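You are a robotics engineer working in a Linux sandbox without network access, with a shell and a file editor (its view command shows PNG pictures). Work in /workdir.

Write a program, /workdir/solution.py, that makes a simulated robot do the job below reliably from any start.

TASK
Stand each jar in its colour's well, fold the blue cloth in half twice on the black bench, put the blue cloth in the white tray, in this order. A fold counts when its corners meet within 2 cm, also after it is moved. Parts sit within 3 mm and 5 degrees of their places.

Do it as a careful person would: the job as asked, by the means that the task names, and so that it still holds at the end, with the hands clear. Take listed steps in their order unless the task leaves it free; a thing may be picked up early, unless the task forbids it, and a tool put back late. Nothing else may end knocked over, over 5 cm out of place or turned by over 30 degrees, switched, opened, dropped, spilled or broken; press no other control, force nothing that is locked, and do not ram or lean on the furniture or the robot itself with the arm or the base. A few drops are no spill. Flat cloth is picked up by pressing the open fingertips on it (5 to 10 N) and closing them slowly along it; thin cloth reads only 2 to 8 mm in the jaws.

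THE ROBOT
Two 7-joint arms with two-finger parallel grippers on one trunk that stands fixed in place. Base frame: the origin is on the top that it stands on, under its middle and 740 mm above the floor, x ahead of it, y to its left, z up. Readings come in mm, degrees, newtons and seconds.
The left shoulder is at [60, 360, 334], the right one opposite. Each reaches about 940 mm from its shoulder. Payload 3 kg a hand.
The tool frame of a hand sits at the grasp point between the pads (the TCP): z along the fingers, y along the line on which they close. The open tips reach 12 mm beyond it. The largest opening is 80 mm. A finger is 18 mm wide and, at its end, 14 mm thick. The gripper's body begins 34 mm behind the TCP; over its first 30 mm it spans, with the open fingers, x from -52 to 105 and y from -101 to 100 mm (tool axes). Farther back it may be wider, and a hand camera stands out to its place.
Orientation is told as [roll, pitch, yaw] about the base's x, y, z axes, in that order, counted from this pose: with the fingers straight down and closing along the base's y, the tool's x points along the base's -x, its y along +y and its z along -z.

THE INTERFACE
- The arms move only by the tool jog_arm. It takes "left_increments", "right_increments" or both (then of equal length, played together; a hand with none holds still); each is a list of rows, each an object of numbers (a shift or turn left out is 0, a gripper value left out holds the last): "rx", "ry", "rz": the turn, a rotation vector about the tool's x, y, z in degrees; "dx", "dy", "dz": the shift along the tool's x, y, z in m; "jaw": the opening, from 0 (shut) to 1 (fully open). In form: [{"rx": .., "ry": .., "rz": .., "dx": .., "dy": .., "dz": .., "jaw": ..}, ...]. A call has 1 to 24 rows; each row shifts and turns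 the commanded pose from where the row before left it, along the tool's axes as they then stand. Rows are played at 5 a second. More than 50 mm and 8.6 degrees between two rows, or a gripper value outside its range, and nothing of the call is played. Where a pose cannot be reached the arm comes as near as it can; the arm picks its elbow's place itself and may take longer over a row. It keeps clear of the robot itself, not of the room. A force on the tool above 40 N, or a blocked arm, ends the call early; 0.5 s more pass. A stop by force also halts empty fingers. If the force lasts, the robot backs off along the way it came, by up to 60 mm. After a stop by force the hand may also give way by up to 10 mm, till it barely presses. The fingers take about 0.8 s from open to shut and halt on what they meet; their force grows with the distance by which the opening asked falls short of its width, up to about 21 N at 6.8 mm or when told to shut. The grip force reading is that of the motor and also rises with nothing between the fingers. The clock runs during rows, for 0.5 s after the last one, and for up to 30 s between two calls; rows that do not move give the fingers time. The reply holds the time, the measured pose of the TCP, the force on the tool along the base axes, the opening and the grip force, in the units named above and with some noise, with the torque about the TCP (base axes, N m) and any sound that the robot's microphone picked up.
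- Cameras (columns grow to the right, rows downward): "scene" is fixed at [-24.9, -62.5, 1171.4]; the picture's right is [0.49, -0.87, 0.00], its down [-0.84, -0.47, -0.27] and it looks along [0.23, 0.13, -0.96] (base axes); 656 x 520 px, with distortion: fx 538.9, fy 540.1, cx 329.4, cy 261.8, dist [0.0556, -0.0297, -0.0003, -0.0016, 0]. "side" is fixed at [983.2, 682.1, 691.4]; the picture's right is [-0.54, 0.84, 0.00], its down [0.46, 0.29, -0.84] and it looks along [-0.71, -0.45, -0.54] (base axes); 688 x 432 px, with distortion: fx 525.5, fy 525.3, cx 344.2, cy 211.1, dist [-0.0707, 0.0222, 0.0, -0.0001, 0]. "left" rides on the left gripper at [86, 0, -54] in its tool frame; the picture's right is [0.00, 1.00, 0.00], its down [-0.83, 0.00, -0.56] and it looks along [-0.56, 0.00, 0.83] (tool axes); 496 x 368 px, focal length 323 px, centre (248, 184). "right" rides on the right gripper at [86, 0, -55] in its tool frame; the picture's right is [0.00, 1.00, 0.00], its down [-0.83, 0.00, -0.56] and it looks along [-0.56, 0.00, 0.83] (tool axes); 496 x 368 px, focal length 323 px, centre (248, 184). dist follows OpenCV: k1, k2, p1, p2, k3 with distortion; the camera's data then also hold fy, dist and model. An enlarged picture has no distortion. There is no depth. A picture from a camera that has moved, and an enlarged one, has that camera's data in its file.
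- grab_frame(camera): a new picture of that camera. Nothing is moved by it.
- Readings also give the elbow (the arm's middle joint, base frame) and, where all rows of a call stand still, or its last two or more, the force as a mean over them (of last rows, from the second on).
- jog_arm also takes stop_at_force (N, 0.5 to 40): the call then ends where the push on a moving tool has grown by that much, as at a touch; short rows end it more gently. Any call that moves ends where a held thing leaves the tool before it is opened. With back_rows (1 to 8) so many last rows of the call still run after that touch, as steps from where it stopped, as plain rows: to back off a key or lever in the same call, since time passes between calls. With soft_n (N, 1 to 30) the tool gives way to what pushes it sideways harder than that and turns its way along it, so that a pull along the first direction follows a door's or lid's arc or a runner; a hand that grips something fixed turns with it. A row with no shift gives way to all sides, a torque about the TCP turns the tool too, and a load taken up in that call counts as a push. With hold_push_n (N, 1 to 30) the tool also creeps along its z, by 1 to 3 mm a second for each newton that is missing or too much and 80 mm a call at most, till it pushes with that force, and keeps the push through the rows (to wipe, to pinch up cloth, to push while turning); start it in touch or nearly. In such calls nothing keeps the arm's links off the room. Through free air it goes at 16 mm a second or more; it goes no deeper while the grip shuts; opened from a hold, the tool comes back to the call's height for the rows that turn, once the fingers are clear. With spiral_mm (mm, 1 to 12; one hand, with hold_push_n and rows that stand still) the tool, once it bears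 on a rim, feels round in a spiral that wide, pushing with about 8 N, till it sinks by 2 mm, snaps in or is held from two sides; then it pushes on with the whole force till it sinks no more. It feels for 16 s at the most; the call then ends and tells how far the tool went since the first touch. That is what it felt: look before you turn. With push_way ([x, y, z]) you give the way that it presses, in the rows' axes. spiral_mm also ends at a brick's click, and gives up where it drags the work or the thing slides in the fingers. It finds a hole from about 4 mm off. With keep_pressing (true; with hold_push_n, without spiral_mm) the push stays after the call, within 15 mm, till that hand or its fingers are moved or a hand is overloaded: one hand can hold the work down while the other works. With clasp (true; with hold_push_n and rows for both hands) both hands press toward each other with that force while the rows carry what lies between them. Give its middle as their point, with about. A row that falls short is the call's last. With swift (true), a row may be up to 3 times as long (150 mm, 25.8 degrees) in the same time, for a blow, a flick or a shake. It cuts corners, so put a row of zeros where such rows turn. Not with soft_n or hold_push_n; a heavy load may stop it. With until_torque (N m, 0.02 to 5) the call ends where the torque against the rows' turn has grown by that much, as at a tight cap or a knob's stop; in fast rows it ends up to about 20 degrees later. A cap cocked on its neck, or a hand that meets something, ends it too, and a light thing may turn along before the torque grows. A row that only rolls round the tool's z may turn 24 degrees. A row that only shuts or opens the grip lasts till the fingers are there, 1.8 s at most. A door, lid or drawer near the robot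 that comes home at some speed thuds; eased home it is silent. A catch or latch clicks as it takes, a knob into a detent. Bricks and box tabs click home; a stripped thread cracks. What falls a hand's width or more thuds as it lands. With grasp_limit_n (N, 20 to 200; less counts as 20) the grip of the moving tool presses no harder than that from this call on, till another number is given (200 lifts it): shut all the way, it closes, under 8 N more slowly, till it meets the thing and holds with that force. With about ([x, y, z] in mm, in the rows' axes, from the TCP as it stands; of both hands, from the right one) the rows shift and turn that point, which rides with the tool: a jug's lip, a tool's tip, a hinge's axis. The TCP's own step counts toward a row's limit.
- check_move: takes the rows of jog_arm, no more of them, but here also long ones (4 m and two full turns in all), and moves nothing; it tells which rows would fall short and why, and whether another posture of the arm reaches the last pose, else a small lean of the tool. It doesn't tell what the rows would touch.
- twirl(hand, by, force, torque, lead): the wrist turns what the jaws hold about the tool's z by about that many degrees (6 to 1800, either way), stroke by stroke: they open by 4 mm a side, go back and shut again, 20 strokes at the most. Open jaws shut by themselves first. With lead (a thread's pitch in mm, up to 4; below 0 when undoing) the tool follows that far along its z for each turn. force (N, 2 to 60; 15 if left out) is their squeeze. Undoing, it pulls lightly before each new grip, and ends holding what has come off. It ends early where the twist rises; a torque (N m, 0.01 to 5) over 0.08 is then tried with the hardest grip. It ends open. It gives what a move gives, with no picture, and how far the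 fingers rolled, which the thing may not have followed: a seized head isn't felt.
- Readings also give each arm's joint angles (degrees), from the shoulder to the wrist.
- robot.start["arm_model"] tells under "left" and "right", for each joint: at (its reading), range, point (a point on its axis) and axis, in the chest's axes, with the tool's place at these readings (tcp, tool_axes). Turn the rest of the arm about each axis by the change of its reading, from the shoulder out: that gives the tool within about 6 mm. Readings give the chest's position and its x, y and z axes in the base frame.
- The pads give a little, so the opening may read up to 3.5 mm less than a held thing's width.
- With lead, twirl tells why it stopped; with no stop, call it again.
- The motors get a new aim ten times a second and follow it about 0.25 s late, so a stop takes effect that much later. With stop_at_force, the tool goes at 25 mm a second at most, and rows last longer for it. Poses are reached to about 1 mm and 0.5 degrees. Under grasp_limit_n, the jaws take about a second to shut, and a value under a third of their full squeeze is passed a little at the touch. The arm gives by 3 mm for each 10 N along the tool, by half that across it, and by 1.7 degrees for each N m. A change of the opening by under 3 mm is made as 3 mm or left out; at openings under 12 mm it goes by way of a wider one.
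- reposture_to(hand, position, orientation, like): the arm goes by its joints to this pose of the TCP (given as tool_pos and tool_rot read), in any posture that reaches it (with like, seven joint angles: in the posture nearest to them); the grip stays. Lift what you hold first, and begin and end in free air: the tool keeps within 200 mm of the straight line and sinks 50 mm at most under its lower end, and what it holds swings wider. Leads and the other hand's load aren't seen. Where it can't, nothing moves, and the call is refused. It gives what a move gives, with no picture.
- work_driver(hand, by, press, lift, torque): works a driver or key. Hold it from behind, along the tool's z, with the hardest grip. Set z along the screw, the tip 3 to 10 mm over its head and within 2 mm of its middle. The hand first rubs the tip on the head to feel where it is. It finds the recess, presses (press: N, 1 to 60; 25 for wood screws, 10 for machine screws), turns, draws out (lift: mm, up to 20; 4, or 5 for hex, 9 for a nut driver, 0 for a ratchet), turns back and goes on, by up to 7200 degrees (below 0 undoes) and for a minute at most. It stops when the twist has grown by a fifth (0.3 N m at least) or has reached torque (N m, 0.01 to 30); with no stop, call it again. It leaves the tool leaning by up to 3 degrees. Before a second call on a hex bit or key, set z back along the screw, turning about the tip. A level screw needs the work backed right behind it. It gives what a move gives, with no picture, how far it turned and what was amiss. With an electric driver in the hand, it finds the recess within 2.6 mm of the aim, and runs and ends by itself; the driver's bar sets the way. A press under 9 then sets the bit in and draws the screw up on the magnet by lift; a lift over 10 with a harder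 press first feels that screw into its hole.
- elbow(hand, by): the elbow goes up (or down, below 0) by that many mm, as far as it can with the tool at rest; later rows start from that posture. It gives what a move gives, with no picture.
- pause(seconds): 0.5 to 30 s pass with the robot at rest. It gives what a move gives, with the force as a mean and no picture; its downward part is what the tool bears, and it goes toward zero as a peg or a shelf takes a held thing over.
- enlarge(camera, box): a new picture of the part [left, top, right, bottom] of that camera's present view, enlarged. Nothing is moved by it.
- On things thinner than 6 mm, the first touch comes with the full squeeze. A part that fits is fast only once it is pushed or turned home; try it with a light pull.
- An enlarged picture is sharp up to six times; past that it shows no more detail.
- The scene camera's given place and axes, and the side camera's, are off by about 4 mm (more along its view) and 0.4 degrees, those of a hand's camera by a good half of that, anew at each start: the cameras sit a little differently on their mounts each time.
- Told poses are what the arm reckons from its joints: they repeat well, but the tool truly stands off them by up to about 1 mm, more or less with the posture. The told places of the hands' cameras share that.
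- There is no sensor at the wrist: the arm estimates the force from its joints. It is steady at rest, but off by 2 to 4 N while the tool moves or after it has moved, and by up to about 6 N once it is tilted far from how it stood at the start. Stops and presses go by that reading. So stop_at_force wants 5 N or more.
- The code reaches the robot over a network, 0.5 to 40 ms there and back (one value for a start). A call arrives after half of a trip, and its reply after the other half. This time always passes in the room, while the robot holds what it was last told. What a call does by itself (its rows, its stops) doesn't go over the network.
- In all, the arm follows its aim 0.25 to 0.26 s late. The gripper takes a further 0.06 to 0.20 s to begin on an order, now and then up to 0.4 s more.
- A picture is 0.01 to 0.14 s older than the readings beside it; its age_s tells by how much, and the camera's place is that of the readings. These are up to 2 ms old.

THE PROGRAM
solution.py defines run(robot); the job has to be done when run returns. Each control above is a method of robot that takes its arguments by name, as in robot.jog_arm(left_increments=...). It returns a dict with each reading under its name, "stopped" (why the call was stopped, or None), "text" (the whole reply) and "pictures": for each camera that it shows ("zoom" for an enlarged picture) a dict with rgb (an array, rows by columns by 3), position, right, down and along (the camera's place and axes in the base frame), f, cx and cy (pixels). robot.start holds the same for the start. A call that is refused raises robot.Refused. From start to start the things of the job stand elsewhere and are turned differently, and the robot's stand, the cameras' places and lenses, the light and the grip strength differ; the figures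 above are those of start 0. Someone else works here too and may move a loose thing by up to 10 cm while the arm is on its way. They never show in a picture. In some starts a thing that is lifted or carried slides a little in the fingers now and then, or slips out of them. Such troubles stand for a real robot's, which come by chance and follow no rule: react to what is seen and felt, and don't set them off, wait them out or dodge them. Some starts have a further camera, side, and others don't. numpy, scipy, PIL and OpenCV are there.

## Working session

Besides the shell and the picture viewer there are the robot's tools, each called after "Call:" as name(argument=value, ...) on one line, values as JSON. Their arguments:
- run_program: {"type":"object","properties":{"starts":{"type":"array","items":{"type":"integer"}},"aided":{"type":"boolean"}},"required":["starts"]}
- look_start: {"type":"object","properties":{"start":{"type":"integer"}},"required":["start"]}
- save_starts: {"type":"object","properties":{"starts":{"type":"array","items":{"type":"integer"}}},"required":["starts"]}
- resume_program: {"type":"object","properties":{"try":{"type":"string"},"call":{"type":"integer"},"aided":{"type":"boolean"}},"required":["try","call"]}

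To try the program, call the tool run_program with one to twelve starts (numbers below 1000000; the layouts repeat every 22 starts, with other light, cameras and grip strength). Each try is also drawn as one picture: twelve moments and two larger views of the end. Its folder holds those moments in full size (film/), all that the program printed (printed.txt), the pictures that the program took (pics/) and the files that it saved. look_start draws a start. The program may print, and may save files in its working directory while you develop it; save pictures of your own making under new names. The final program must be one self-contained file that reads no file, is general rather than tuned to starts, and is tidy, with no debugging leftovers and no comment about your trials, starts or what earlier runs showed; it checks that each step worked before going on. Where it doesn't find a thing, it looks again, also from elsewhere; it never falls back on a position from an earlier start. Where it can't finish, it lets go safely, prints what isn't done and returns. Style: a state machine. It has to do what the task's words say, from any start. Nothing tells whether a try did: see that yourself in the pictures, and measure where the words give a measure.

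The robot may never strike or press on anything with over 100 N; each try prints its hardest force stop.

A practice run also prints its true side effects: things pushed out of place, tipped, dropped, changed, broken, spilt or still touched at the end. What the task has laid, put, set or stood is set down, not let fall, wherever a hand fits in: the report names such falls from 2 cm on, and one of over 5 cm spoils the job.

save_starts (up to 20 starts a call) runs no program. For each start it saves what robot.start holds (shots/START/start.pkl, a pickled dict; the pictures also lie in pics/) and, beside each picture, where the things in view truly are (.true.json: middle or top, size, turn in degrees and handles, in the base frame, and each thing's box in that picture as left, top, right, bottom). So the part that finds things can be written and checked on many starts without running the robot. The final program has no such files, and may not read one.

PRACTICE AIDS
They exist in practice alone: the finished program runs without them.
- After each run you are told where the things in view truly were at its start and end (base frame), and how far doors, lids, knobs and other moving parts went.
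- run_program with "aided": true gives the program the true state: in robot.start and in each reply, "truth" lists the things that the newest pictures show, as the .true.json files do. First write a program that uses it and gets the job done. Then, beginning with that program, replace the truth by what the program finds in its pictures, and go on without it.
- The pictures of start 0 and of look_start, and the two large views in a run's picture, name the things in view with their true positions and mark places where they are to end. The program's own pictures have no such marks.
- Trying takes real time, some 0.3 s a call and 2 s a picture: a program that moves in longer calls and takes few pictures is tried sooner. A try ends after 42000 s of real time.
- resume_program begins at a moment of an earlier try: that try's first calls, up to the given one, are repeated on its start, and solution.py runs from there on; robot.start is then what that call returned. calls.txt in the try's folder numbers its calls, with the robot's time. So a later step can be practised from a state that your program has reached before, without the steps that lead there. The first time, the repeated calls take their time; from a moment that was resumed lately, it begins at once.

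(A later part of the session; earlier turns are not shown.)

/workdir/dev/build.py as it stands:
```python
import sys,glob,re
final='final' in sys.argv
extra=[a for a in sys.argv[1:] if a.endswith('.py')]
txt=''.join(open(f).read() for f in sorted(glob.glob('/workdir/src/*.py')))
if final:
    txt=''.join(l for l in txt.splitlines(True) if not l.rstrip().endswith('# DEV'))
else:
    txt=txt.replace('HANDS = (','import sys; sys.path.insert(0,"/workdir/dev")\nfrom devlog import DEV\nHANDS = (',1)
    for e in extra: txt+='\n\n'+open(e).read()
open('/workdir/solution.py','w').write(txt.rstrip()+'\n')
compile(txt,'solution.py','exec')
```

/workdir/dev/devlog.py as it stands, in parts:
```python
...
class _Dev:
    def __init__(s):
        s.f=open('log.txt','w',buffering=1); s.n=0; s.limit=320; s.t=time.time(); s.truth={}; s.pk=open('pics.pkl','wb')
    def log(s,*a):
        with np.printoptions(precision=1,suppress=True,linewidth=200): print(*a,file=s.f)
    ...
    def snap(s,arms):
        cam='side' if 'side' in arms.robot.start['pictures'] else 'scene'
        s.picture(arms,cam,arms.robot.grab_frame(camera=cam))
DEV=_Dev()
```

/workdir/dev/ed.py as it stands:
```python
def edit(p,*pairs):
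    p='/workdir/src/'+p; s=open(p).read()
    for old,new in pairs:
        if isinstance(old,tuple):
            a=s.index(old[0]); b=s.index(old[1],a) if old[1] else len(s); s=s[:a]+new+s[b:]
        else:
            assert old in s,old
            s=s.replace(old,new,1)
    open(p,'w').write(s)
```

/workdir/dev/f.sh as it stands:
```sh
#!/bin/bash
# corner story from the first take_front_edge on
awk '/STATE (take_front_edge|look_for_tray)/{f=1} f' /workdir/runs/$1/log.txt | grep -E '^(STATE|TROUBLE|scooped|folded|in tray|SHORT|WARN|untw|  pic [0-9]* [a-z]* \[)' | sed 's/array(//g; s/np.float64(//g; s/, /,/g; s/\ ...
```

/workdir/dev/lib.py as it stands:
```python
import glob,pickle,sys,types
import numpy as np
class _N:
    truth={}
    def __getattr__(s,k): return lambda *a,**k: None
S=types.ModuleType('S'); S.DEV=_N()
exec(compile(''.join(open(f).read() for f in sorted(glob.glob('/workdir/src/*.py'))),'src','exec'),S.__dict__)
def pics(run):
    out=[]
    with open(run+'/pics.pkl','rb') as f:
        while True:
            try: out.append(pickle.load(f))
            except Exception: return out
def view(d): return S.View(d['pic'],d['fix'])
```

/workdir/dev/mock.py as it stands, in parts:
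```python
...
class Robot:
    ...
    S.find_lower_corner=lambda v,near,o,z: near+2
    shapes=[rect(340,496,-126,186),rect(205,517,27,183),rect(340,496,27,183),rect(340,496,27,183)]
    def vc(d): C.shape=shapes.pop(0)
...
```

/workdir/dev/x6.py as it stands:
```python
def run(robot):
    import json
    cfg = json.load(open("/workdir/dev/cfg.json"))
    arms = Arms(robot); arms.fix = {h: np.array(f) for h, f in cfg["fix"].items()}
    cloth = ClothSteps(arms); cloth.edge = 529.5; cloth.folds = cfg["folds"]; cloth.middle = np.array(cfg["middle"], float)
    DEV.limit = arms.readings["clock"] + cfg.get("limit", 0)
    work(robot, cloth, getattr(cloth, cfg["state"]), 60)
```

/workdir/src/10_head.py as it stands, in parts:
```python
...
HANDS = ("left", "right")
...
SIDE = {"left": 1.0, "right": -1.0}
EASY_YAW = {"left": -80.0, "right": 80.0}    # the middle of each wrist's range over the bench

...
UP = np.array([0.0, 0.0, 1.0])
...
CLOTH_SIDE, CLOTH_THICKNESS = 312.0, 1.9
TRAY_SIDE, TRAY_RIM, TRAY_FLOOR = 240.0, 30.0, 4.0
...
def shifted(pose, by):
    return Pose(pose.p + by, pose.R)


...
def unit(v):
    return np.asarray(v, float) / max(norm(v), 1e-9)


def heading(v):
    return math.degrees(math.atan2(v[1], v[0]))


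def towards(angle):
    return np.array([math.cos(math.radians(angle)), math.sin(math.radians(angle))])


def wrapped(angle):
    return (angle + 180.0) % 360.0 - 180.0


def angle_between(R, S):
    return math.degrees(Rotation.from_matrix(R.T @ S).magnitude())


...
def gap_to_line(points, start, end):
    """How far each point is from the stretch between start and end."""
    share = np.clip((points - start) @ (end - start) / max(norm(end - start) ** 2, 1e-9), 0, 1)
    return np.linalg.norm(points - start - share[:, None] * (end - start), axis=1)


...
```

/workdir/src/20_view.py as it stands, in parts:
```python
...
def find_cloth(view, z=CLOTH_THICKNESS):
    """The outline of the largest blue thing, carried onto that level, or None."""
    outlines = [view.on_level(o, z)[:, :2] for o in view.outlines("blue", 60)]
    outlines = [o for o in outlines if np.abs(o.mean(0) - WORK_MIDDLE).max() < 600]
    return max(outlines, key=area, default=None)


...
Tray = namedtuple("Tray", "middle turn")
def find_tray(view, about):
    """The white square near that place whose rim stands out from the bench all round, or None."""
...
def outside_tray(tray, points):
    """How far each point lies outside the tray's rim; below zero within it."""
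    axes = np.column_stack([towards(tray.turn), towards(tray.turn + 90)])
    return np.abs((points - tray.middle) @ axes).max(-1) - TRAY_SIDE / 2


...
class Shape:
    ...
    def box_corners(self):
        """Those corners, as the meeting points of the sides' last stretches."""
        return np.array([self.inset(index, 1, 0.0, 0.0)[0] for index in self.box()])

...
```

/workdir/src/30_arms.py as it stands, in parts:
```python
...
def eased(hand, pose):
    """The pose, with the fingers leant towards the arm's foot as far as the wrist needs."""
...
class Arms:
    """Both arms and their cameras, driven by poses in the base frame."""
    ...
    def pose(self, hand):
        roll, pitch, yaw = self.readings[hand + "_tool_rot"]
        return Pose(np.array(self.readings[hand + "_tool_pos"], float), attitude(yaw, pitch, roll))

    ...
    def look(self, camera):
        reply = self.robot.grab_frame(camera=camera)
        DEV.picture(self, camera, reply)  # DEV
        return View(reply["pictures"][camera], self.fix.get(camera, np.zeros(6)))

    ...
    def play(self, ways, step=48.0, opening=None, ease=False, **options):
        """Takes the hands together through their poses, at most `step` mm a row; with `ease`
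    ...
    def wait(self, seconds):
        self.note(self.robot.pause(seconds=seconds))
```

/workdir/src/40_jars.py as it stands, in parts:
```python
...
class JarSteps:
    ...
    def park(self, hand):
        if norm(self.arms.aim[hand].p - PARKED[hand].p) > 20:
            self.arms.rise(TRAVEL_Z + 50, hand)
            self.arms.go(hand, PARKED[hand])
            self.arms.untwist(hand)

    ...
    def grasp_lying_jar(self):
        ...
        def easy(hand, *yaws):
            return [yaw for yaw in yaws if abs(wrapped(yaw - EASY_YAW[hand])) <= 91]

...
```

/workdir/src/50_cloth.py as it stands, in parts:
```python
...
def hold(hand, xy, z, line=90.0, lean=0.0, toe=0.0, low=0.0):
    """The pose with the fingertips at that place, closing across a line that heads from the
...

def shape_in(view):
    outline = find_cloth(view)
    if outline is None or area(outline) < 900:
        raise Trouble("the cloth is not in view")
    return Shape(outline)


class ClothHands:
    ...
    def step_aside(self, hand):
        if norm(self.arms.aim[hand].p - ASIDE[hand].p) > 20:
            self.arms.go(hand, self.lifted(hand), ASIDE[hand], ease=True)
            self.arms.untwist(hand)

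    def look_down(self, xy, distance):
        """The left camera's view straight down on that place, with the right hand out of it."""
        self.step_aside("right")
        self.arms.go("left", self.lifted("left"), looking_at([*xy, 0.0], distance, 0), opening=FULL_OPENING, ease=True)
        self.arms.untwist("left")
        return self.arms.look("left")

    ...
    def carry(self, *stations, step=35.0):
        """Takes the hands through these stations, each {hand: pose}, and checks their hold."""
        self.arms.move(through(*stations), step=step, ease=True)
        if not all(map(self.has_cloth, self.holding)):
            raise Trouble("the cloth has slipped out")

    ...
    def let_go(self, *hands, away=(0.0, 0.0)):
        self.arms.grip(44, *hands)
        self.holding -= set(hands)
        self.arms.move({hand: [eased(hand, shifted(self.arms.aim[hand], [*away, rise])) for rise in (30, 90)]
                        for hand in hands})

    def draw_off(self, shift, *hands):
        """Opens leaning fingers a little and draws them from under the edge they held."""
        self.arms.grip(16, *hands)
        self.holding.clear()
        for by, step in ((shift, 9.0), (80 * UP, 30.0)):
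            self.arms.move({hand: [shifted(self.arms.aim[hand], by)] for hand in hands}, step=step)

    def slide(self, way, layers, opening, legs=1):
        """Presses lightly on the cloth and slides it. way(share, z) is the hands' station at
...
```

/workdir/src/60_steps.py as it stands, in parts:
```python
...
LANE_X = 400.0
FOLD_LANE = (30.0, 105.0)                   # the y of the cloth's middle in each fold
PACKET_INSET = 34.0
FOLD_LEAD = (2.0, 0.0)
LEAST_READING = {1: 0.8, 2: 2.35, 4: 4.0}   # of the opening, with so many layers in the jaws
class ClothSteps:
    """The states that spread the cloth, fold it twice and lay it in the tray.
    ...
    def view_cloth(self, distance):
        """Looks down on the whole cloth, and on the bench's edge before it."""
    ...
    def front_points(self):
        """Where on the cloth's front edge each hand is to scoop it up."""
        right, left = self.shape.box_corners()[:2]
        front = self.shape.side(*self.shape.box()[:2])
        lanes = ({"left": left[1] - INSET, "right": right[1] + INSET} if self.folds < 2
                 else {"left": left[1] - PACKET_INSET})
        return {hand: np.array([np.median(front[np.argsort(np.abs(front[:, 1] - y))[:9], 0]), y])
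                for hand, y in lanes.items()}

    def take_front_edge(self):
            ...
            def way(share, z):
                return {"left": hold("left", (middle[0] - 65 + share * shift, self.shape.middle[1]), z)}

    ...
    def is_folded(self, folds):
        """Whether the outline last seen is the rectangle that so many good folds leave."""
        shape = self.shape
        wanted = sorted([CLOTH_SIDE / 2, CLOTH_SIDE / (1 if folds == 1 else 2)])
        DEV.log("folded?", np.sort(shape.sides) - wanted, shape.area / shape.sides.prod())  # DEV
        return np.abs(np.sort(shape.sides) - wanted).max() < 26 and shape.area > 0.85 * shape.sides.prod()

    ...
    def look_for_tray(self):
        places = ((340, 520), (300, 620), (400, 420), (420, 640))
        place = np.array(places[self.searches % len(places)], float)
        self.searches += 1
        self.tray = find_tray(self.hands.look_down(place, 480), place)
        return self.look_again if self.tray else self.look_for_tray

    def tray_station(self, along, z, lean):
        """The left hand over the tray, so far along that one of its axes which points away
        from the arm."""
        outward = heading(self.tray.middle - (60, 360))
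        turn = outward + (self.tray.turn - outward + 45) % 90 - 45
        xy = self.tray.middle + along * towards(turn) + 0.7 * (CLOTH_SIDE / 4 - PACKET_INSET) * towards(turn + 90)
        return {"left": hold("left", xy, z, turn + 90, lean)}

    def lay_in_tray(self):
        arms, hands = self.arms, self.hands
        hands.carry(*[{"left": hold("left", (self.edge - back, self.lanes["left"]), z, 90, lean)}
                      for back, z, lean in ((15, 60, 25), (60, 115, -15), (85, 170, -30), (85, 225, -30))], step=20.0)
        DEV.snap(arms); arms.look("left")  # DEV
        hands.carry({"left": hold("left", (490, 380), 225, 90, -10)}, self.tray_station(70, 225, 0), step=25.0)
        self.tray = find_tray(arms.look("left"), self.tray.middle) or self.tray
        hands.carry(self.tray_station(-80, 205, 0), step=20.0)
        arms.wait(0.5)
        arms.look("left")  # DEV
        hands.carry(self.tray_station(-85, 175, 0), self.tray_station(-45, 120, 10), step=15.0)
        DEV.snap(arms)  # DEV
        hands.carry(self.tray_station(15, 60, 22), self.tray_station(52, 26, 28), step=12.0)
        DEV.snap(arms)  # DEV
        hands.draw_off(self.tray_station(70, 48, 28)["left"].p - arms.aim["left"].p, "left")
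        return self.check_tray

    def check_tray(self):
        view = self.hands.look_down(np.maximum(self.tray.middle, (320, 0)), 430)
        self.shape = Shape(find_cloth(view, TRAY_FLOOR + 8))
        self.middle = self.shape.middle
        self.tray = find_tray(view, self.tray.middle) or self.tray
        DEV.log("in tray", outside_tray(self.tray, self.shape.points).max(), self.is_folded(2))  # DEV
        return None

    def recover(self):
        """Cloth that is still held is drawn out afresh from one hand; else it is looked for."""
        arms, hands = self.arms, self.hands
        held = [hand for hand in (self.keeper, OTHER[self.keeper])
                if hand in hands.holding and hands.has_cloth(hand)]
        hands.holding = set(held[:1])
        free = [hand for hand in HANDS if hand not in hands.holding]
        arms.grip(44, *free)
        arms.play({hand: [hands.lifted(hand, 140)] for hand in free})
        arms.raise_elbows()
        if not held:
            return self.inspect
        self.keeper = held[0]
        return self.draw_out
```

Call:
resume_program(try="032_start1", call=253, aided=true)

```text
start 1: the program ran to its end; ended at 403 s after 33 calls; force stops 0; side effects: none; picture: runs/035_start1/film.png
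truly, at the start (base frame, mm): rough paste jar middle [262.0, -353.0, 22.0], turned -28.0 degrees; coarse paste jar middle [475.0, -121.0, 22.0], turned -122.0 degrees; medium paste jar middle [258.0, 77.0, 22.0], turned -80.0 degrees; fine paste jar middle [428.0, -6.0, 22.0], turned 133.0 degrees; blue cloth middle [354.0, 193.0, 21.0], its own corners [[333.0, 72.0, 1.0], [316.0, 200.0, 1.0], [420.0, 287.0, 1.0], [416.0, 233.0, 49.0]], 22% lying open; black bench top [150.0, 200.0, 0.0], turned 90.0 degrees; tray top [295.0, 574.0, 4.0], turned 59.0 degrees
truly, at the end (base frame, mm): rough paste jar middle [196.0, -209.0, 28.0], turned -28.0 degrees; coarse paste jar middle [196.0, -150.0, 28.0], turned -137.0 degrees; medium paste jar middle [196.0, -90.0, 28.0], turned -45.0 degrees; fine paste jar middle [196.0, -30.0, 28.0], turned 118.0 degrees; blue cloth middle [294.0, 577.0, 11.0], its own corners [[292.0, 683.0, 6.0], [286.0, 675.0, 11.0], [288.0, 673.0, 12.0], [281.0, 683.0, 5.0]], 27% lying open; black bench top [150.0, 200.0, 0.0], turned 90.0 degrees; tray top [295.0, 574.0, 4.0], turned 59.0 degrees; white tray middle [295.0, 574.0, 15.0], turned 59.0 degrees
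```

```bash
cd /workdir; dev/f.sh 035_start1 | tail -9; python3 dev/w2.py 035 3 420 1 lay_in_tray:1:2:3:4:5,check_tray:0
```

```text
WARN posture left -129 [-9.3,-37.2,-37.0,163.9,-18.5,74.8,-56.3] [229.4,522.3,216.9]
WARN posture left -129 [-9.4,-37.3,-37.0,164.0,-18.5,74.7,-56.2] [229.2,522.1,216.8]
  pic 5 left [[212,538,230],[206,538,226],[211,536,229],[207,543,223]] 230.0 0.1
  pic 6 scene [[229,570,143],[223,570,138],[228,567,141],[224,574,136]] 143.0 0.1
  pic 7 scene [[281,659,47],[274,658,42],[280,656,46],[281,666,35]] 55.0 0.2
STATE check_tray
  pic 8 left [[292,683,6],[286,675,11],[288,673,12],[281,683,5]] 40.0 0.2
folded? [2.7 5.5] 0.9
in tray -28.2 True
```

View /workdir/view/m.png

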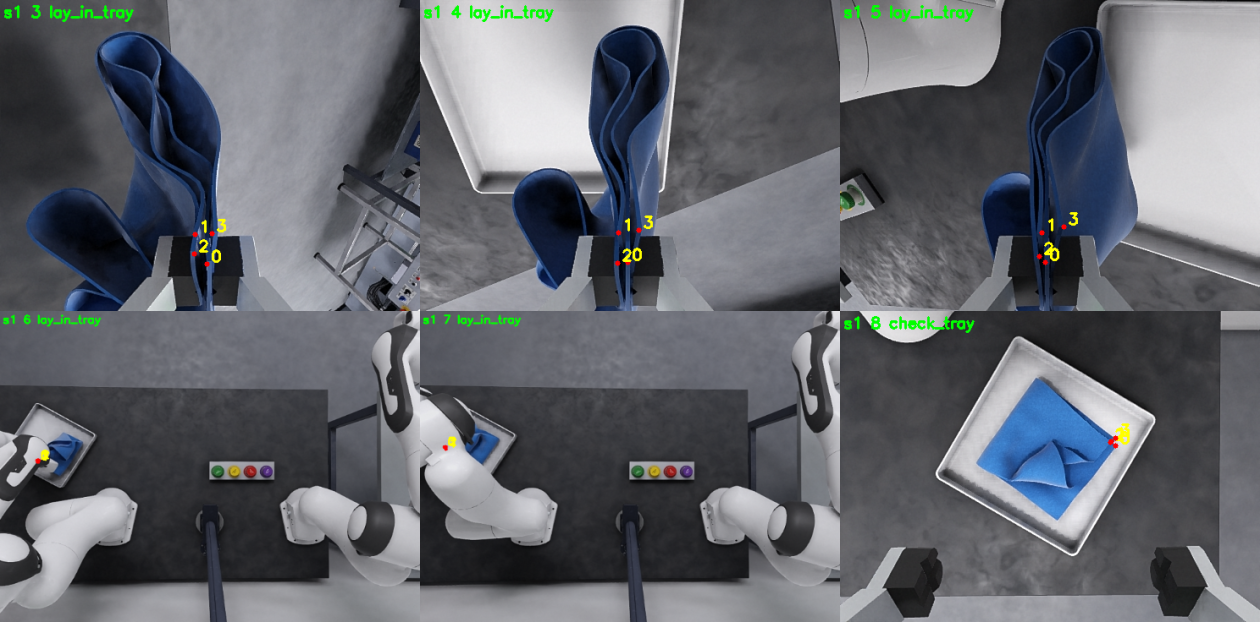

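```bash
cd /workdir; cp -r src dev/src_035; python3 - <<'EOF'
import sys; sys.path.insert(0,'dev')
from ed import edit
edit('10_head.py',('EASY_YAW = {"left": -80.0, "right": 80.0} ','EASY_YAW = {"left": -65.0, "right": 65.0} '))
edit('40_jars.py',("abs(wrapped(yaw - EASY_YAW[hand])) <= 91","abs(wrapped(yaw + 80 * SIDE[hand])) <= 91"))
edit('60_steps.py',
("PACKET_INSET = 34.0\n",""),
('{"left": left[1] - PACKET_INSET})','{"left": (left[1] + right[1]) / 2})'),
("(middle[0] - 65 + share * shift,","(middle[0] - 80 + share * shift,"),
("        return self.look_again if self.tray else self.look_for_tray\n",'''        return self.turn_packet if self.tray else self.look_for_tray

    def turn_packet(self):
        """Turns the packet about, so that its fold faces the front: held there it hangs flat."""
        self.view_cloth(400)
        corners = self.shape.box_corners()
        start, line = corners.mean(0), heading(corners[1] + corners[2] - corners[0] - corners[3])
        self.middle = np.array([self.edge - 115, start[1]])
        self.hands.slide(lambda share, z: {"left": hold("left", start + share * (self.middle - start), z,
                                                        line - 90 + share * (270 - line))}, 4, 70, legs=6)
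        return self.look_again
'''),
(("    def tray_station","    def check_tray"),'''    def tray_station(self, along, z, lean):
        """The left hand so far along the tray's axis that passes the arm's foot sideways and
        comes nearer to it, with the hand's camera towards that foot."""
        outward = heading(self.tray.middle - (60, 360))
        way = min(self.tray.turn + np.arange(0, 360, 90), key=lambda way: abs(abs(wrapped(way - outward)) - 110))
        sense = np.sign(wrapped(way - outward))
        return {"left": hold("left", self.tray.middle + along * towards(way), z, way + 90 * sense, sense * lean)}

    def lay_in_tray(self):
        """Hangs the packet outside the tray and draws it in over the rim, which keeps its
        loose ends trailing."""
        arms, hands = self.arms, self.hands
        hands.carry(*[{"left": hold("left", (self.edge - back, self.lanes["left"]), z, 90, lean)}
                      for back, z, lean in ((15, 70, 35), (40, 150, 10), (50, 215, 0))], step=20.0)
        DEV.snap(arms); arms.look("left")  # DEV
        hands.carry({"left": hold("left", (480, 340), 215, 140)}, self.tray_station(-40, 215, 0), step=25.0)
        self.tray = find_tray(arms.look("left"), self.tray.middle) or self.tray
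        hands.carry(self.tray_station(-155, 215, 0), step=20.0)
        arms.wait(1.0)
        hands.carry(*[self.tray_station(*stop) for stop in ((-155, 146, 0), (-110, 142, 5), (-62, 116, 15))], step=15.0)
        DEV.snap(arms); arms.look("left")  # DEV
        hands.carry(*[self.tray_station(*stop) for stop in ((-20, 82, 25), (20, 46, 28), (52, 26, 28))], step=12.0)
        DEV.snap(arms)  # DEV
        hands.draw_off(self.tray_station(72, 48, 28)["left"].p - self.tray_station(52, 26, 28)["left"].p, "left")
        return self.check_tray

'''))
EOF
sed -i 's/rect(340,496,27,183)\]/rect(340,496,27,183),rect(340,496,27,183)]/' dev/mock.py; python3 dev/build.py; python3 dev/mock.py; python3 dev/build.py dev/x6.py
```

```text
(no output)
```

Call:
resume_program(try="032_start1", call=253, aided=true)

```text
start 1: the program ran to its end; ended at 449 s after 55 calls; force stops 0; side effects: none; picture: runs/036_start1/film.png
truly, at the start (base frame, mm): rough paste jar middle [262.0, -353.0, 22.0], turned -28.0 degrees; coarse paste jar middle [475.0, -121.0, 22.0], turned -122.0 degrees; medium paste jar middle [258.0, 77.0, 22.0], turned -80.0 degrees; fine paste jar middle [428.0, -6.0, 22.0], turned 133.0 degrees; blue cloth middle [354.0, 193.0, 21.0], its own corners [[333.0, 72.0, 1.0], [316.0, 200.0, 1.0], [420.0, 287.0, 1.0], [416.0, 233.0, 49.0]], 22% lying open; black bench top [150.0, 200.0, 0.0], turned 90.0 degrees; tray top [295.0, 574.0, 4.0], turned 59.0 degrees
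truly, at the end (base frame, mm): rough paste jar middle [196.0, -209.0, 28.0], turned -28.0 degrees; coarse paste jar middle [196.0, -150.0, 28.0], turned -137.0 degrees; medium paste jar middle [196.0, -90.0, 28.0], turned -45.0 degrees; fine paste jar middle [196.0, -30.0, 28.0], turned 118.0 degrees; blue cloth middle [279.0, 560.0, 15.0], its own corners [[375.0, 530.0, 5.0], [376.0, 536.0, 10.0], [380.0, 545.0, 11.0], [370.0, 538.0, 5.0]], 24% lying open; black bench top [150.0, 200.0, 0.0], turned 90.0 degrees; tray top [295.0, 574.0, 4.0], turned 59.0 degrees; white tray middle [295.0, 574.0, 15.0], turned 59.0 degrees
```

```bash
cd /workdir; dev/f.sh 036_start1 | tail -19; python3 dev/w2.py 036 3 420 1 look_again:0,lay_in_tray:1:2:3:4,check_tray:0
```

```text
STATE look_again
  pic 2 left [[328,62,2],[332,56,6],[331,57,7],[332,55,1]] 23.0 0.2
STATE take_front_edge
scooped [3.4]
STATE look_again
  pic 3 left [[361,61,2],[365,56,6],[364,57,7],[365,55,1]] 22.0 0.2
STATE take_front_edge
scooped [4.6]
STATE lay_in_tray
  pic 4 scene [[476,78,60],[468,75,64],[463,68,67],[484,74,63]] 247.0 0.0
  pic 5 left [[475,79,60],[468,75,64],[462,68,67],[484,74,63]] 247.0 0.0
  pic 6 left [[338,548,61],[346,550,66],[350,555,69],[333,551,64]] 252.0 0.0
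  pic 7 scene [[405,508,1],[435,496,6],[437,503,6],[396,508,1]] 147.0 0.1
  pic 9 scene [[374,531,5],[376,536,10],[380,544,11],[370,539,5]] 56.0 0.2
STATE check_tray
untwisted left [-51.2,-13.2,22.7,130.1,-11.6,91.9,-27.5] [-35.6,0,0,135,0,45,-35.6]
  pic 10 left [[375,530,5],[376,536,10],[380,545,11],[370,538,5]] 45.0 0.2
folded? [-15.2   9.8] 0.9
in tray -10.0 True
```

View /workdir/view/m.png

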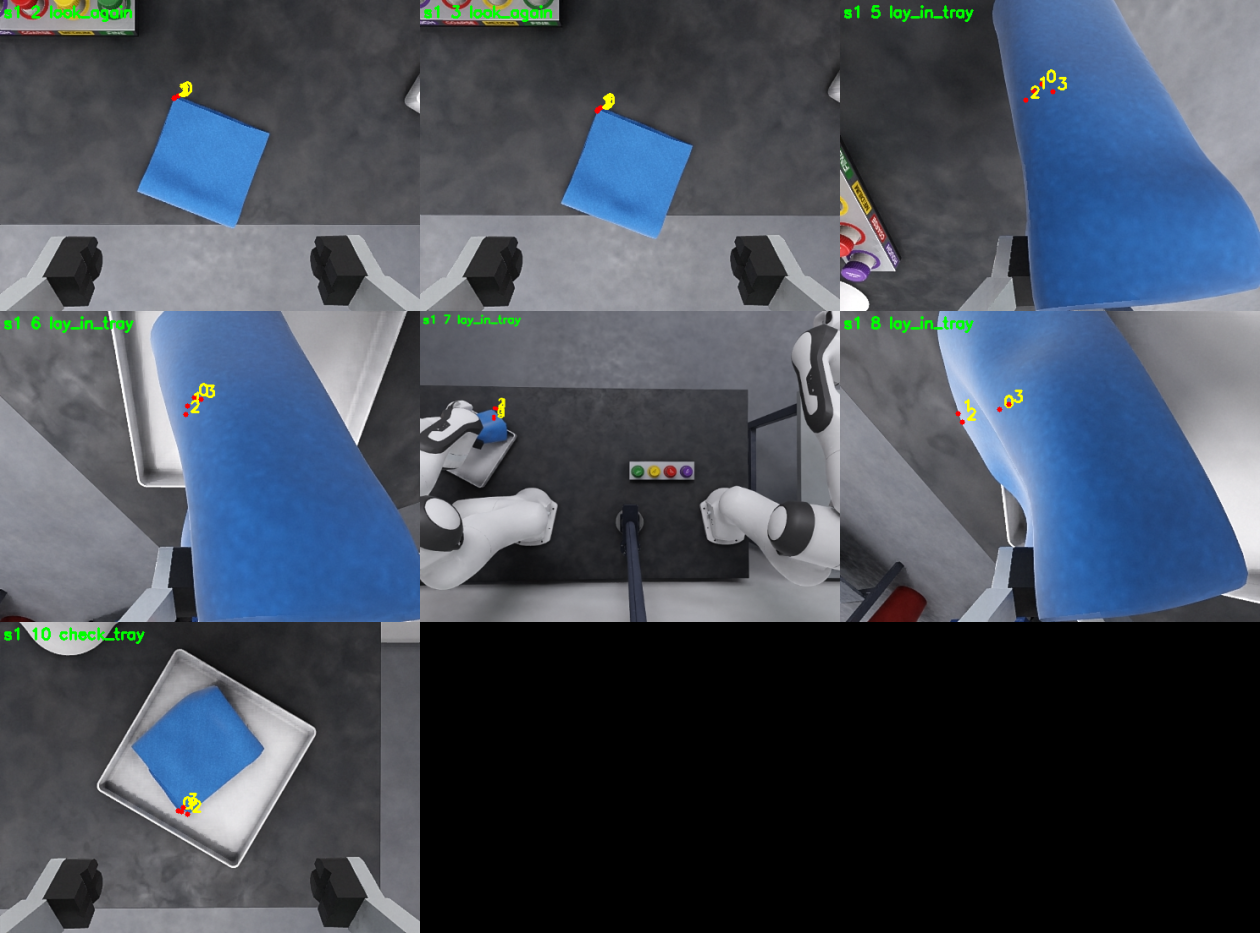

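```bash
cd /workdir; ls runs | tail -3; grep -E "^(STATE|slid|front|scooped)" runs/036_start1/log.txt | cut -c1-100; awk '/STATE turn_packet/{f=1} /STATE look_again/{if(f)exit} f' runs/036_start1/log.txt | sed 's/ R \[.*//' | cut -c1-120; python3 dev/w2.py 036 2 600 1 check_tray:0; python3 - <<'EOF'
import cv2,glob
fs=sorted(glob.glob('/workdir/runs/036_start1/film/*')); print([f.split('/')[-1] for f in fs])
EOF
```

```text
034_start1
035_start1
036_start1
STATE look_for_tray
STATE turn_packet
slid [1.6, -0.9]
STATE look_again
STATE take_front_edge
front {'left': array([506.6,  73.9])}
slid [2.4, -1.2]
scooped [3.4]
STATE look_again
STATE take_front_edge
front {'left': array([536.8,  72.7])}
slid [2.1, -0.7]
scooped [4.6]
STATE lay_in_tray
STATE check_tray
STATE turn_packet
  t361.4 (9s) L [461,111,308][0,34,0] F[1,-2,2] o80.0 q[-29,13,58,112,6,91,30]
  t362.9 (4s) L [461,112,308][0,34,0] F[0,-2,1] o80.0 q[-7,9,34,112,11,92,25]
untwisted left [-6.8, 8.6, 33.8, 111.6, 10.7, 91.7, 25.4] [31.93465577251633, 0, 0, 135, 0, 45, 31.93465577251633]
  pic 1 left
view 528.9106827226077 27 [[497, 32], [491, 194], [328, 188], [336, 19]]
  t368.4 (12s) L [413,109,69][0,0,-178] F[1,0,1] o69.9 q[0,17,31,148,-28,19,-122]
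  t369.9 (6s) L [413,108,31][0,0,-178] F[0,0,0] o69.9 q[6,24,22,146,-37,15,-115]
  t371.0 (7s) L [413,108,17][0,0,-178] F[1,0,3] o69.9 q[8,26,20,144,-40,14,-112]
  t376.4 (66s) L [414,108,17][0,0,0] F[1,0,2] o69.9 q[45,24,-7,146,16,10,23]
slid [1.6, -0.9]
  t377.1 (8s) L [414,108,57][0,0,0] F[0,-2,1] o69.9 q[49,17,-11,148,12,15,26]
['00_347s.png', '01_368s.png', '02_368s.png', '03_390s.png', '04_411s.png', '05_411s.png', '06_420s.png', '07_420s.png', '08_432s.png', '09_437s.png', '10_437s.png', '11_449s.png']
```

```bash
cd /workdir; cp -r src dev/src_036; cp dev/src_035/60_steps.py src/60_steps.py; python3 - <<'EOF'
import sys; sys.path.insert(0,'dev')
from ed import edit
edit('60_steps.py',
(("    def tray_station","    def check_tray"),'''    def lay_in_tray(self):
        """Draws the packet by its open corner along the bench and over a corner of the tray:
        trailing like this it stays flat, whereas it would curl up if it hung."""
        arms, hands, tray = self.arms, self.hands, self.tray
        axis = (tray.turn - 62) % 90 + 62
        way = towards(axis + 40)
        end = tray.middle + 54 * towards(axis) + 44 * towards(axis + 90)

        def station(xy, z, turn=axis, lean=28.0):
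            return {"left": hold("left", xy, z, turn + 90, lean)}

        start = np.array([self.edge, self.lanes["left"]])
        lead = np.minimum(end - 340 * way, (self.edge - 50, math.inf))
        hands.carry(station(start + [3, 4], 24, 3, 45), station(start + [-25, 50], 30, 22, 30), step=12.0)
        hands.carry(station(np.array([450, max(lead[1] - 90, start[1] + 100)]), 30, 55), step=15.0)
        DEV.snap(arms)  # DEV
        hands.carry(station(lead, 62, (axis + 70) / 2), station(np.minimum(end - 230 * way, (self.edge - 50, math.inf)), 64), step=15.0)
        DEV.snap(arms)  # DEV
        hands.carry(station(end - 110 * way, 58), step=15.0)
        DEV.snap(arms); arms.look("left")  # DEV
        hands.carry(station(end - 30 * way, 34), station(end, 26), step=12.0)
        DEV.snap(arms)  # DEV
        hands.draw_off(np.append(20 * towards(axis), 22), "left")
        return self.check_tray

'''))
EOF
python3 dev/build.py; python3 dev/mock.py; awk '/STATE lay_in_tray/{f=1} f' /tmp/mk/log.txt | grep "^  t" | cut -c1-60; python3 dev/build.py dev/x6.py
```

```text
  t97.6 (0s) L [510,201,40][-30,0,-68] F[0,0,0] o4.5 q[-11,-
  t99.7 (0s) L [453,300,41][-28,0,-35] F[0,0,0] o4.5 q[-11,-
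  t102.6 (0s) L [437,446,75][-28,0,20] F[0,0,0] o4.5 q[-11,-
  t104.9 (0s) L [334,506,69][-28,0,20] F[0,0,0] o4.5 q[-11,-
  t107.4 (0s) L [238,561,37][-28,0,20] F[0,0,0] o4.5 q[-11,-
  t108.1 (0s) L [238,561,37][-28,0,20] F[0,0,0] o16.0 q[-11,
  t109.4 (0s) L [231,580,59][-28,0,20] F[0,0,0] o16.0 q[-11,
  t110.5 (0s) L [231,580,139][-28,0,20] F[0,0,0] o16.0 q[-11
```

Call:
resume_program(try="032_start1", call=253, aided=true)

```text
start 1: the program ran to its end; ended at 402 s after 31 calls; force stops 0; side effects: none; picture: runs/037_start1/film.png
truly, at the start (base frame, mm): rough paste jar middle [262.0, -353.0, 22.0], turned -28.0 degrees; coarse paste jar middle [475.0, -121.0, 22.0], turned -122.0 degrees; medium paste jar middle [258.0, 77.0, 22.0], turned -80.0 degrees; fine paste jar middle [428.0, -6.0, 22.0], turned 133.0 degrees; blue cloth middle [354.0, 193.0, 21.0], its own corners [[333.0, 72.0, 1.0], [316.0, 200.0, 1.0], [420.0, 287.0, 1.0], [416.0, 233.0, 49.0]], 22% lying open; black bench top [150.0, 200.0, 0.0], turned 90.0 degrees; tray top [295.0, 574.0, 4.0], turned 59.0 degrees
truly, at the end (base frame, mm): rough paste jar middle [196.0, -209.0, 28.0], turned -28.0 degrees; coarse paste jar middle [196.0, -150.0, 28.0], turned -137.0 degrees; medium paste jar middle [196.0, -90.0, 28.0], turned -45.0 degrees; fine paste jar middle [196.0, -30.0, 28.0], turned 118.0 degrees; blue cloth middle [289.0, 571.0, 8.0], its own corners [[181.0, 560.0, 6.0], [188.0, 555.0, 9.0], [189.0, 554.0, 11.0], [185.0, 549.0, 5.0]], 28% lying open; black bench top [150.0, 200.0, 0.0], turned 90.0 degrees; tray top [295.0, 574.0, 4.0], turned 59.0 degrees; white tray middle [295.0, 574.0, 15.0], turned 59.0 degrees
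```

```bash
cd /workdir; dev/f.sh 037_start1 | tail -12; python3 dev/w2.py 037 3 420 1 lay_in_tray:0:1:2:3:4,check_tray:0
```

```text
scooped [4.4]
STATE lay_in_tray
  pic 2 scene [[436,557,50],[431,556,47],[433,555,50],[434,561,39]] 50.0 0.2
  pic 3 scene [[432,589,85],[433,587,82],[434,589,85],[426,588,73]] 85.0 0.1
  pic 4 scene [[313,568,79],[314,565,76],[315,568,79],[308,564,67]] 79.0 0.2
  pic 5 left [[313,568,79],[315,565,76],[315,568,79],[308,564,67]] 79.0 0.2
  pic 6 scene [[206,550,50],[208,547,46],[209,549,49],[201,545,38]] 50.0 0.2
WARN posture left 24 [-70.5,-20.0,3.3,173.1,40.7,44.5,-40.2] [204.3,577.2,138.1]
STATE check_tray
  pic 7 left [[181,560,6],[188,555,9],[189,554,11],[185,549,5]] 21.0 0.2
folded? [3.4 3.5] 0.9
in tray -31.5 True
```

View /workdir/view/m.png

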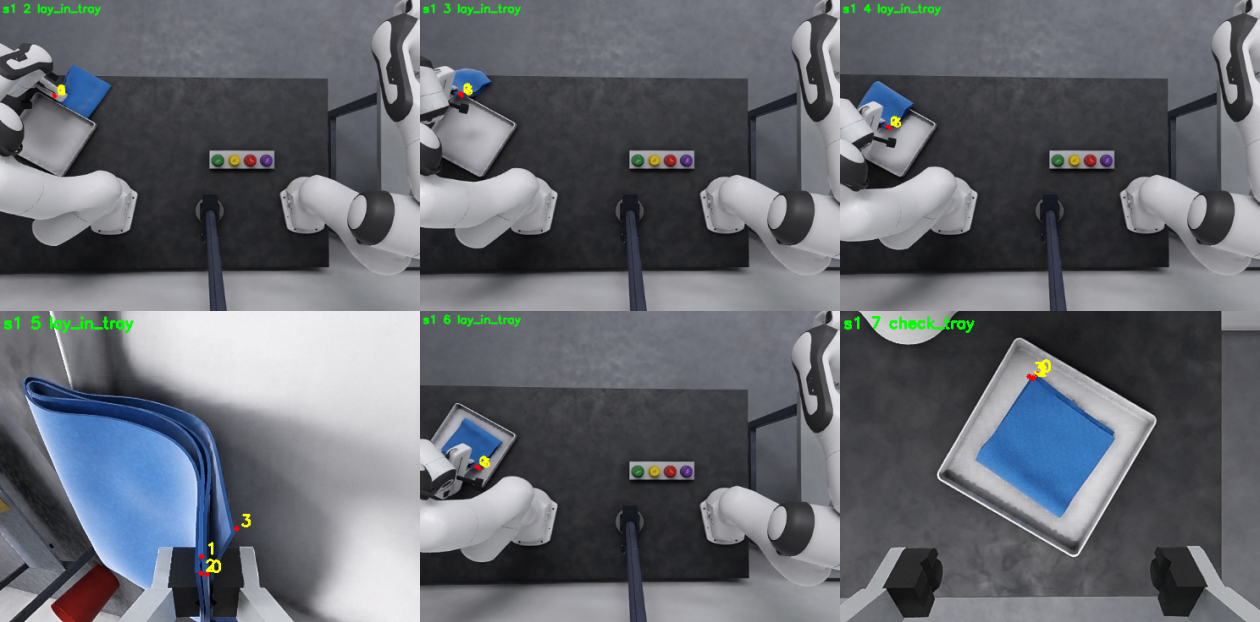

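```bash
cd /workdir; python3 - <<'EOF'
import sys; sys.path.insert(0,'dev')
from ed import edit
edit('50_cloth.py',
("for hand in hands}, step=step)\n","for hand in hands}, step=step, ease=True)\n"),
("def shape_in(view):",'''def clear_of_tray(tray, pose):
    """The pose, raised till the gripper's body clears the tray's rim and the bench."""
    face = [(x, y, -34) for x in np.linspace(-52, 105, 27) for y in np.linspace(-101, 101, 35)]
    points = pose.p + face @ pose.R.T
    least = np.where(np.abs(outside_tray(tray, points[:, :2])) < 10, TRAY_RIM + 3, 5)
    return shifted(pose, max((least - points[:, 2]).max(), 0.0) * UP)


def shape_in(view):'''))
edit('60_steps.py',
("PACKET_INSET = 34.0","PACKET_INSET = 31.0"),
(("    def lay_in_tray","    def recover"),'''    def way_into_tray(self):
        """The heading that the packet is to have in the tray, and where the fingers come to
        the tray and end in it. The way runs along a diagonal and keeps off the arm's foot."""
        ways = []
        for axis in self.tray.turn + np.arange(0, 180, 90):
            end = self.tray.middle + 54 * towards(axis) + 46 * towards(axis + 90)
            lead = end - 320 * towards(axis + 40)
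            crowding = max(240 - gap_to_line(np.array([[60, 360]]), lead, end)[0], 0)
            ways.append((crowding + 0.5 * abs(axis - 88), axis, np.minimum(lead, (self.edge - 35, math.inf)), end))
        return min(ways, key=lambda way: way[0])[1:]

    def lay_in_tray(self):
        """Draws the packet by its open corner along the bench and over a corner of the tray:
        trailing like this it stays flat, whereas it would curl up if it hung."""
        hands = self.hands
        axis, lead, end = self.way_into_tray()
        start = np.array([self.edge, self.lanes["left"]])

        def station(xy, z, turn=axis, lean=28.0):
            return {"left": clear_of_tray(self.tray, eased("left", hold("left", xy, z, turn + 90, lean)))}

        def before_end(by, z):
            return station(end + by * unit(lead - end), z)

        hands.carry({"left": hold("left", start + [3, 4], 24, 93, 45)}, station(start + [-25, 45], 36, 22, 30), step=12.0)
        hands.carry(station((start + lead) / 2, 58, 50), station(lead, 62, (axis + 60) / 2), before_end(235, 64), step=15.0)
        DEV.snap(self.arms)  # DEV
        hands.carry(before_end(110, 58), before_end(30, 36), station(end, 26), step=12.0)
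        hands.draw_off(np.append(20 * towards(axis), 22), "left")
        return self.check_tray

    def check_tray(self):
        view = self.hands.look_down(np.maximum(self.tray.middle, (320, 0)), 430)
        self.shape = shape_in(view, TRAY_FLOOR + 6)
        self.middle = self.shape.middle
        self.tray = find_tray(view, self.tray.middle) or self.tray
        inside = outside_tray(self.tray, self.shape.points).max()
        DEV.log("in tray", inside)  # DEV
        return self.withdraw if self.is_folded(2) and inside < 0 else self.pick_up

    def withdraw(self):
        for hand in HANDS:
            self.hands.step_aside(hand)
        return None

    def give_up(self):
        """Lowers what is held onto the bench and takes the hands away."""
        for hand in list(self.hands.holding):
            self.arms.play({hand: [hold(hand, (LANE_X, 120 * SIDE[hand]), 40)]}, step=20.0, ease=True)
            self.hands.let_go(hand)
        self.withdraw()

'''))
edit('50_cloth.py',("def shape_in(view):\n    outline = find_cloth(view)","def shape_in(view, z=CLOTH_THICKNESS):\n    outline = find_cloth(view, z)"))
edit('40_jars.py',("    def recover(self):",'''    def give_up(self):
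        self.recover()
        for hand in HANDS:
            self.park(hand)

    def recover(self):'''))
EOF
sed -i 's/s.limit=320/s.limit=380/' dev/devlog.py; python3 dev/build.py; python3 dev/mock.py; python3 - <<'EOF'
import sys,glob,json; sys.path.insert(0,'/workdir/dev'); import mock; from mock import S,np
A=S.Arms(mock.Robot()); C=S.ClothSteps(A); C.edge=529.5
for s in range(22):
    T=[t for f in glob.glob(f'/workdir/shots/{s}/pics/*.true.json') for t in (lambda j: j if isinstance(j,list) else j.get('things',[]))(json.load(open(f))) if t['name']=='tray']
    if not T: print(s,'?'); continue
    t=T[0]; c=t.get('top') or t.get('centre'); tu=[v for k,v in t.items() if k in('turn','yaw','turn_deg')][0]
    C.tray=S.Tray(np.array(c[:2],float),tu%90); ax,lead,end=C.way_into_tray()
    p=S.hold('left',end,26,ax+90,28); e=S.eased('left',p); q=S.clear_of_tray(C.tray,e)
    print(s,c[:2],round(ax),lead.round(),'r',round(S.gap_to_line(np.array([[60,360]]),lead,end)[0]),'toe',round(S.angle_between(p.R,e.R)),'up',round(q.p[2]-e.p[2]),end=' | ')
EOF
```

```text
0 [339.0, 538.0] 101 [494. 381.] r 315 toe 0 up 0 | 1 [295.0, 574.0] 59 [333. 328.] r 265 toe 0 up 0 | 2 [296.0, 463.0] 105 [494. 320.] r 228 toe 0 up 0 | 3 [331.0, 557.0] 84 [470. 350.] r 334 toe 0 up 0 | 4 [305.0, 498.0] 55 [326. 250.] r 256 toe 0 up 0 | 5 [291.0, 564.0] 98 [476. 397.] r 306 toe 0 up 0 | 6 [261.0, 575.0] 99 [449. 411.] r 294 toe 0 up 0 | 7 [327.0, 513.0] 88 [480. 316.] r 304 toe 0 up 0 | 8 [162.0, 574.0] 71 [251. 341.] r 171 toe 0 up 0 | 9 [237.0, 580.0] 106 [443. 440.] r 281 toe 0 up 0 | 10 [300.0, 508.0] 86 [446. 306.] r 281 toe 0 up 0 | 11 [290.0, 522.0] 58 [324. 275.] r 250 toe 0 up 0 | 12 [280.0, 550.0] 103 [479. 400.] r 284 toe 0 up 0 | 13 [363.0, 520.0] 82 [494. 309.] r 341 toe 0 up 0 | 14 [302.0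, 518.0] 85 [444. 314.] r 288 toe 0 up 0 | 15 [279.0, 529.0] 110 [494. 404.] r 258 toe 0 up 0 | 16 [296.0, 545.0] 61 [343. 300.] r 266 toe 0 up 0 | 17 [224.0, 579.0] 117 [453. 481.] r 265 toe 0 up 0 | 18 [297.0, 576.0] 87 [446. 377.] r 319 toe 0 up 0 | 19 [373.0, 504.0] 91 [494. 316.] r 331 toe 0 up 0 | 20 [327.0, 533.0] 80 [451. 317.] r 317 toe 0 up 0 | 21 [370.0, 554.0] 81 [494. 340.] r 364 toe 0 up 0 | 
```

```bash
cd /workdir; ls; wc -l src/*; cat dev/build.py; cat src/90_run.py
```

```text
dev
pics
runs
shots
solution.py
src
start0
view
  122 src/10_head.py
  343 src/20_view.py
  183 src/30_arms.py
  325 src/40_jars.py
  199 src/50_cloth.py
  347 src/60_steps.py
   26 src/90_run.py
 1545 total
import sys,glob,re
final='final' in sys.argv
extra=[a for a in sys.argv[1:] if a.endswith('.py')]
txt=''.join(open(f).read() for f in sorted(glob.glob('/workdir/src/*.py')))
if final:
    txt=''.join(l for l in txt.splitlines(True) if not l.rstrip().endswith('# DEV'))
else:
    txt=txt.replace('HANDS = (','import sys; sys.path.insert(0,"/workdir/dev")\nfrom devlog import DEV\nHANDS = (',1)
    for e in extra: txt+='\n\n'+open(e).read()
open('/workdir/solution.py','w').write(txt.rstrip()+'\n')
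compile(txt,'solution.py','exec')
# ---------------------------------------------------------------- the state machine

def work(robot, part, state, steps):
    """Runs one part's states until one names no successor; tells whether that was reached."""
    for _ in range(steps):
        DEV.log("STATE", state.__name__)  # DEV
        if state.__name__ in ("pick_up", "draw_out", "take_neighbour", "take_tail") and part.arms.readings["clock"] > DEV.limit: return False  # DEV
        try:
            state = state()
        except (Trouble, robot.Refused) as trouble:
            DEV.log("TROUBLE", trouble)  # DEV
            state = part.recover
        if state is None:
            return True
    return False


def run(robot):
    arms = Arms(robot)
    jars = JarSteps(arms)
    if not work(robot, jars, jars.survey, 90):
        print("Not done: the jars are not all in their wells, and the cloth is not folded.")
        return
    cloth = ClothSteps(arms)
    if not work(robot, cloth, cloth.inspect, 60):
        print("Not done: the cloth is not folded twice and in the tray.")
```

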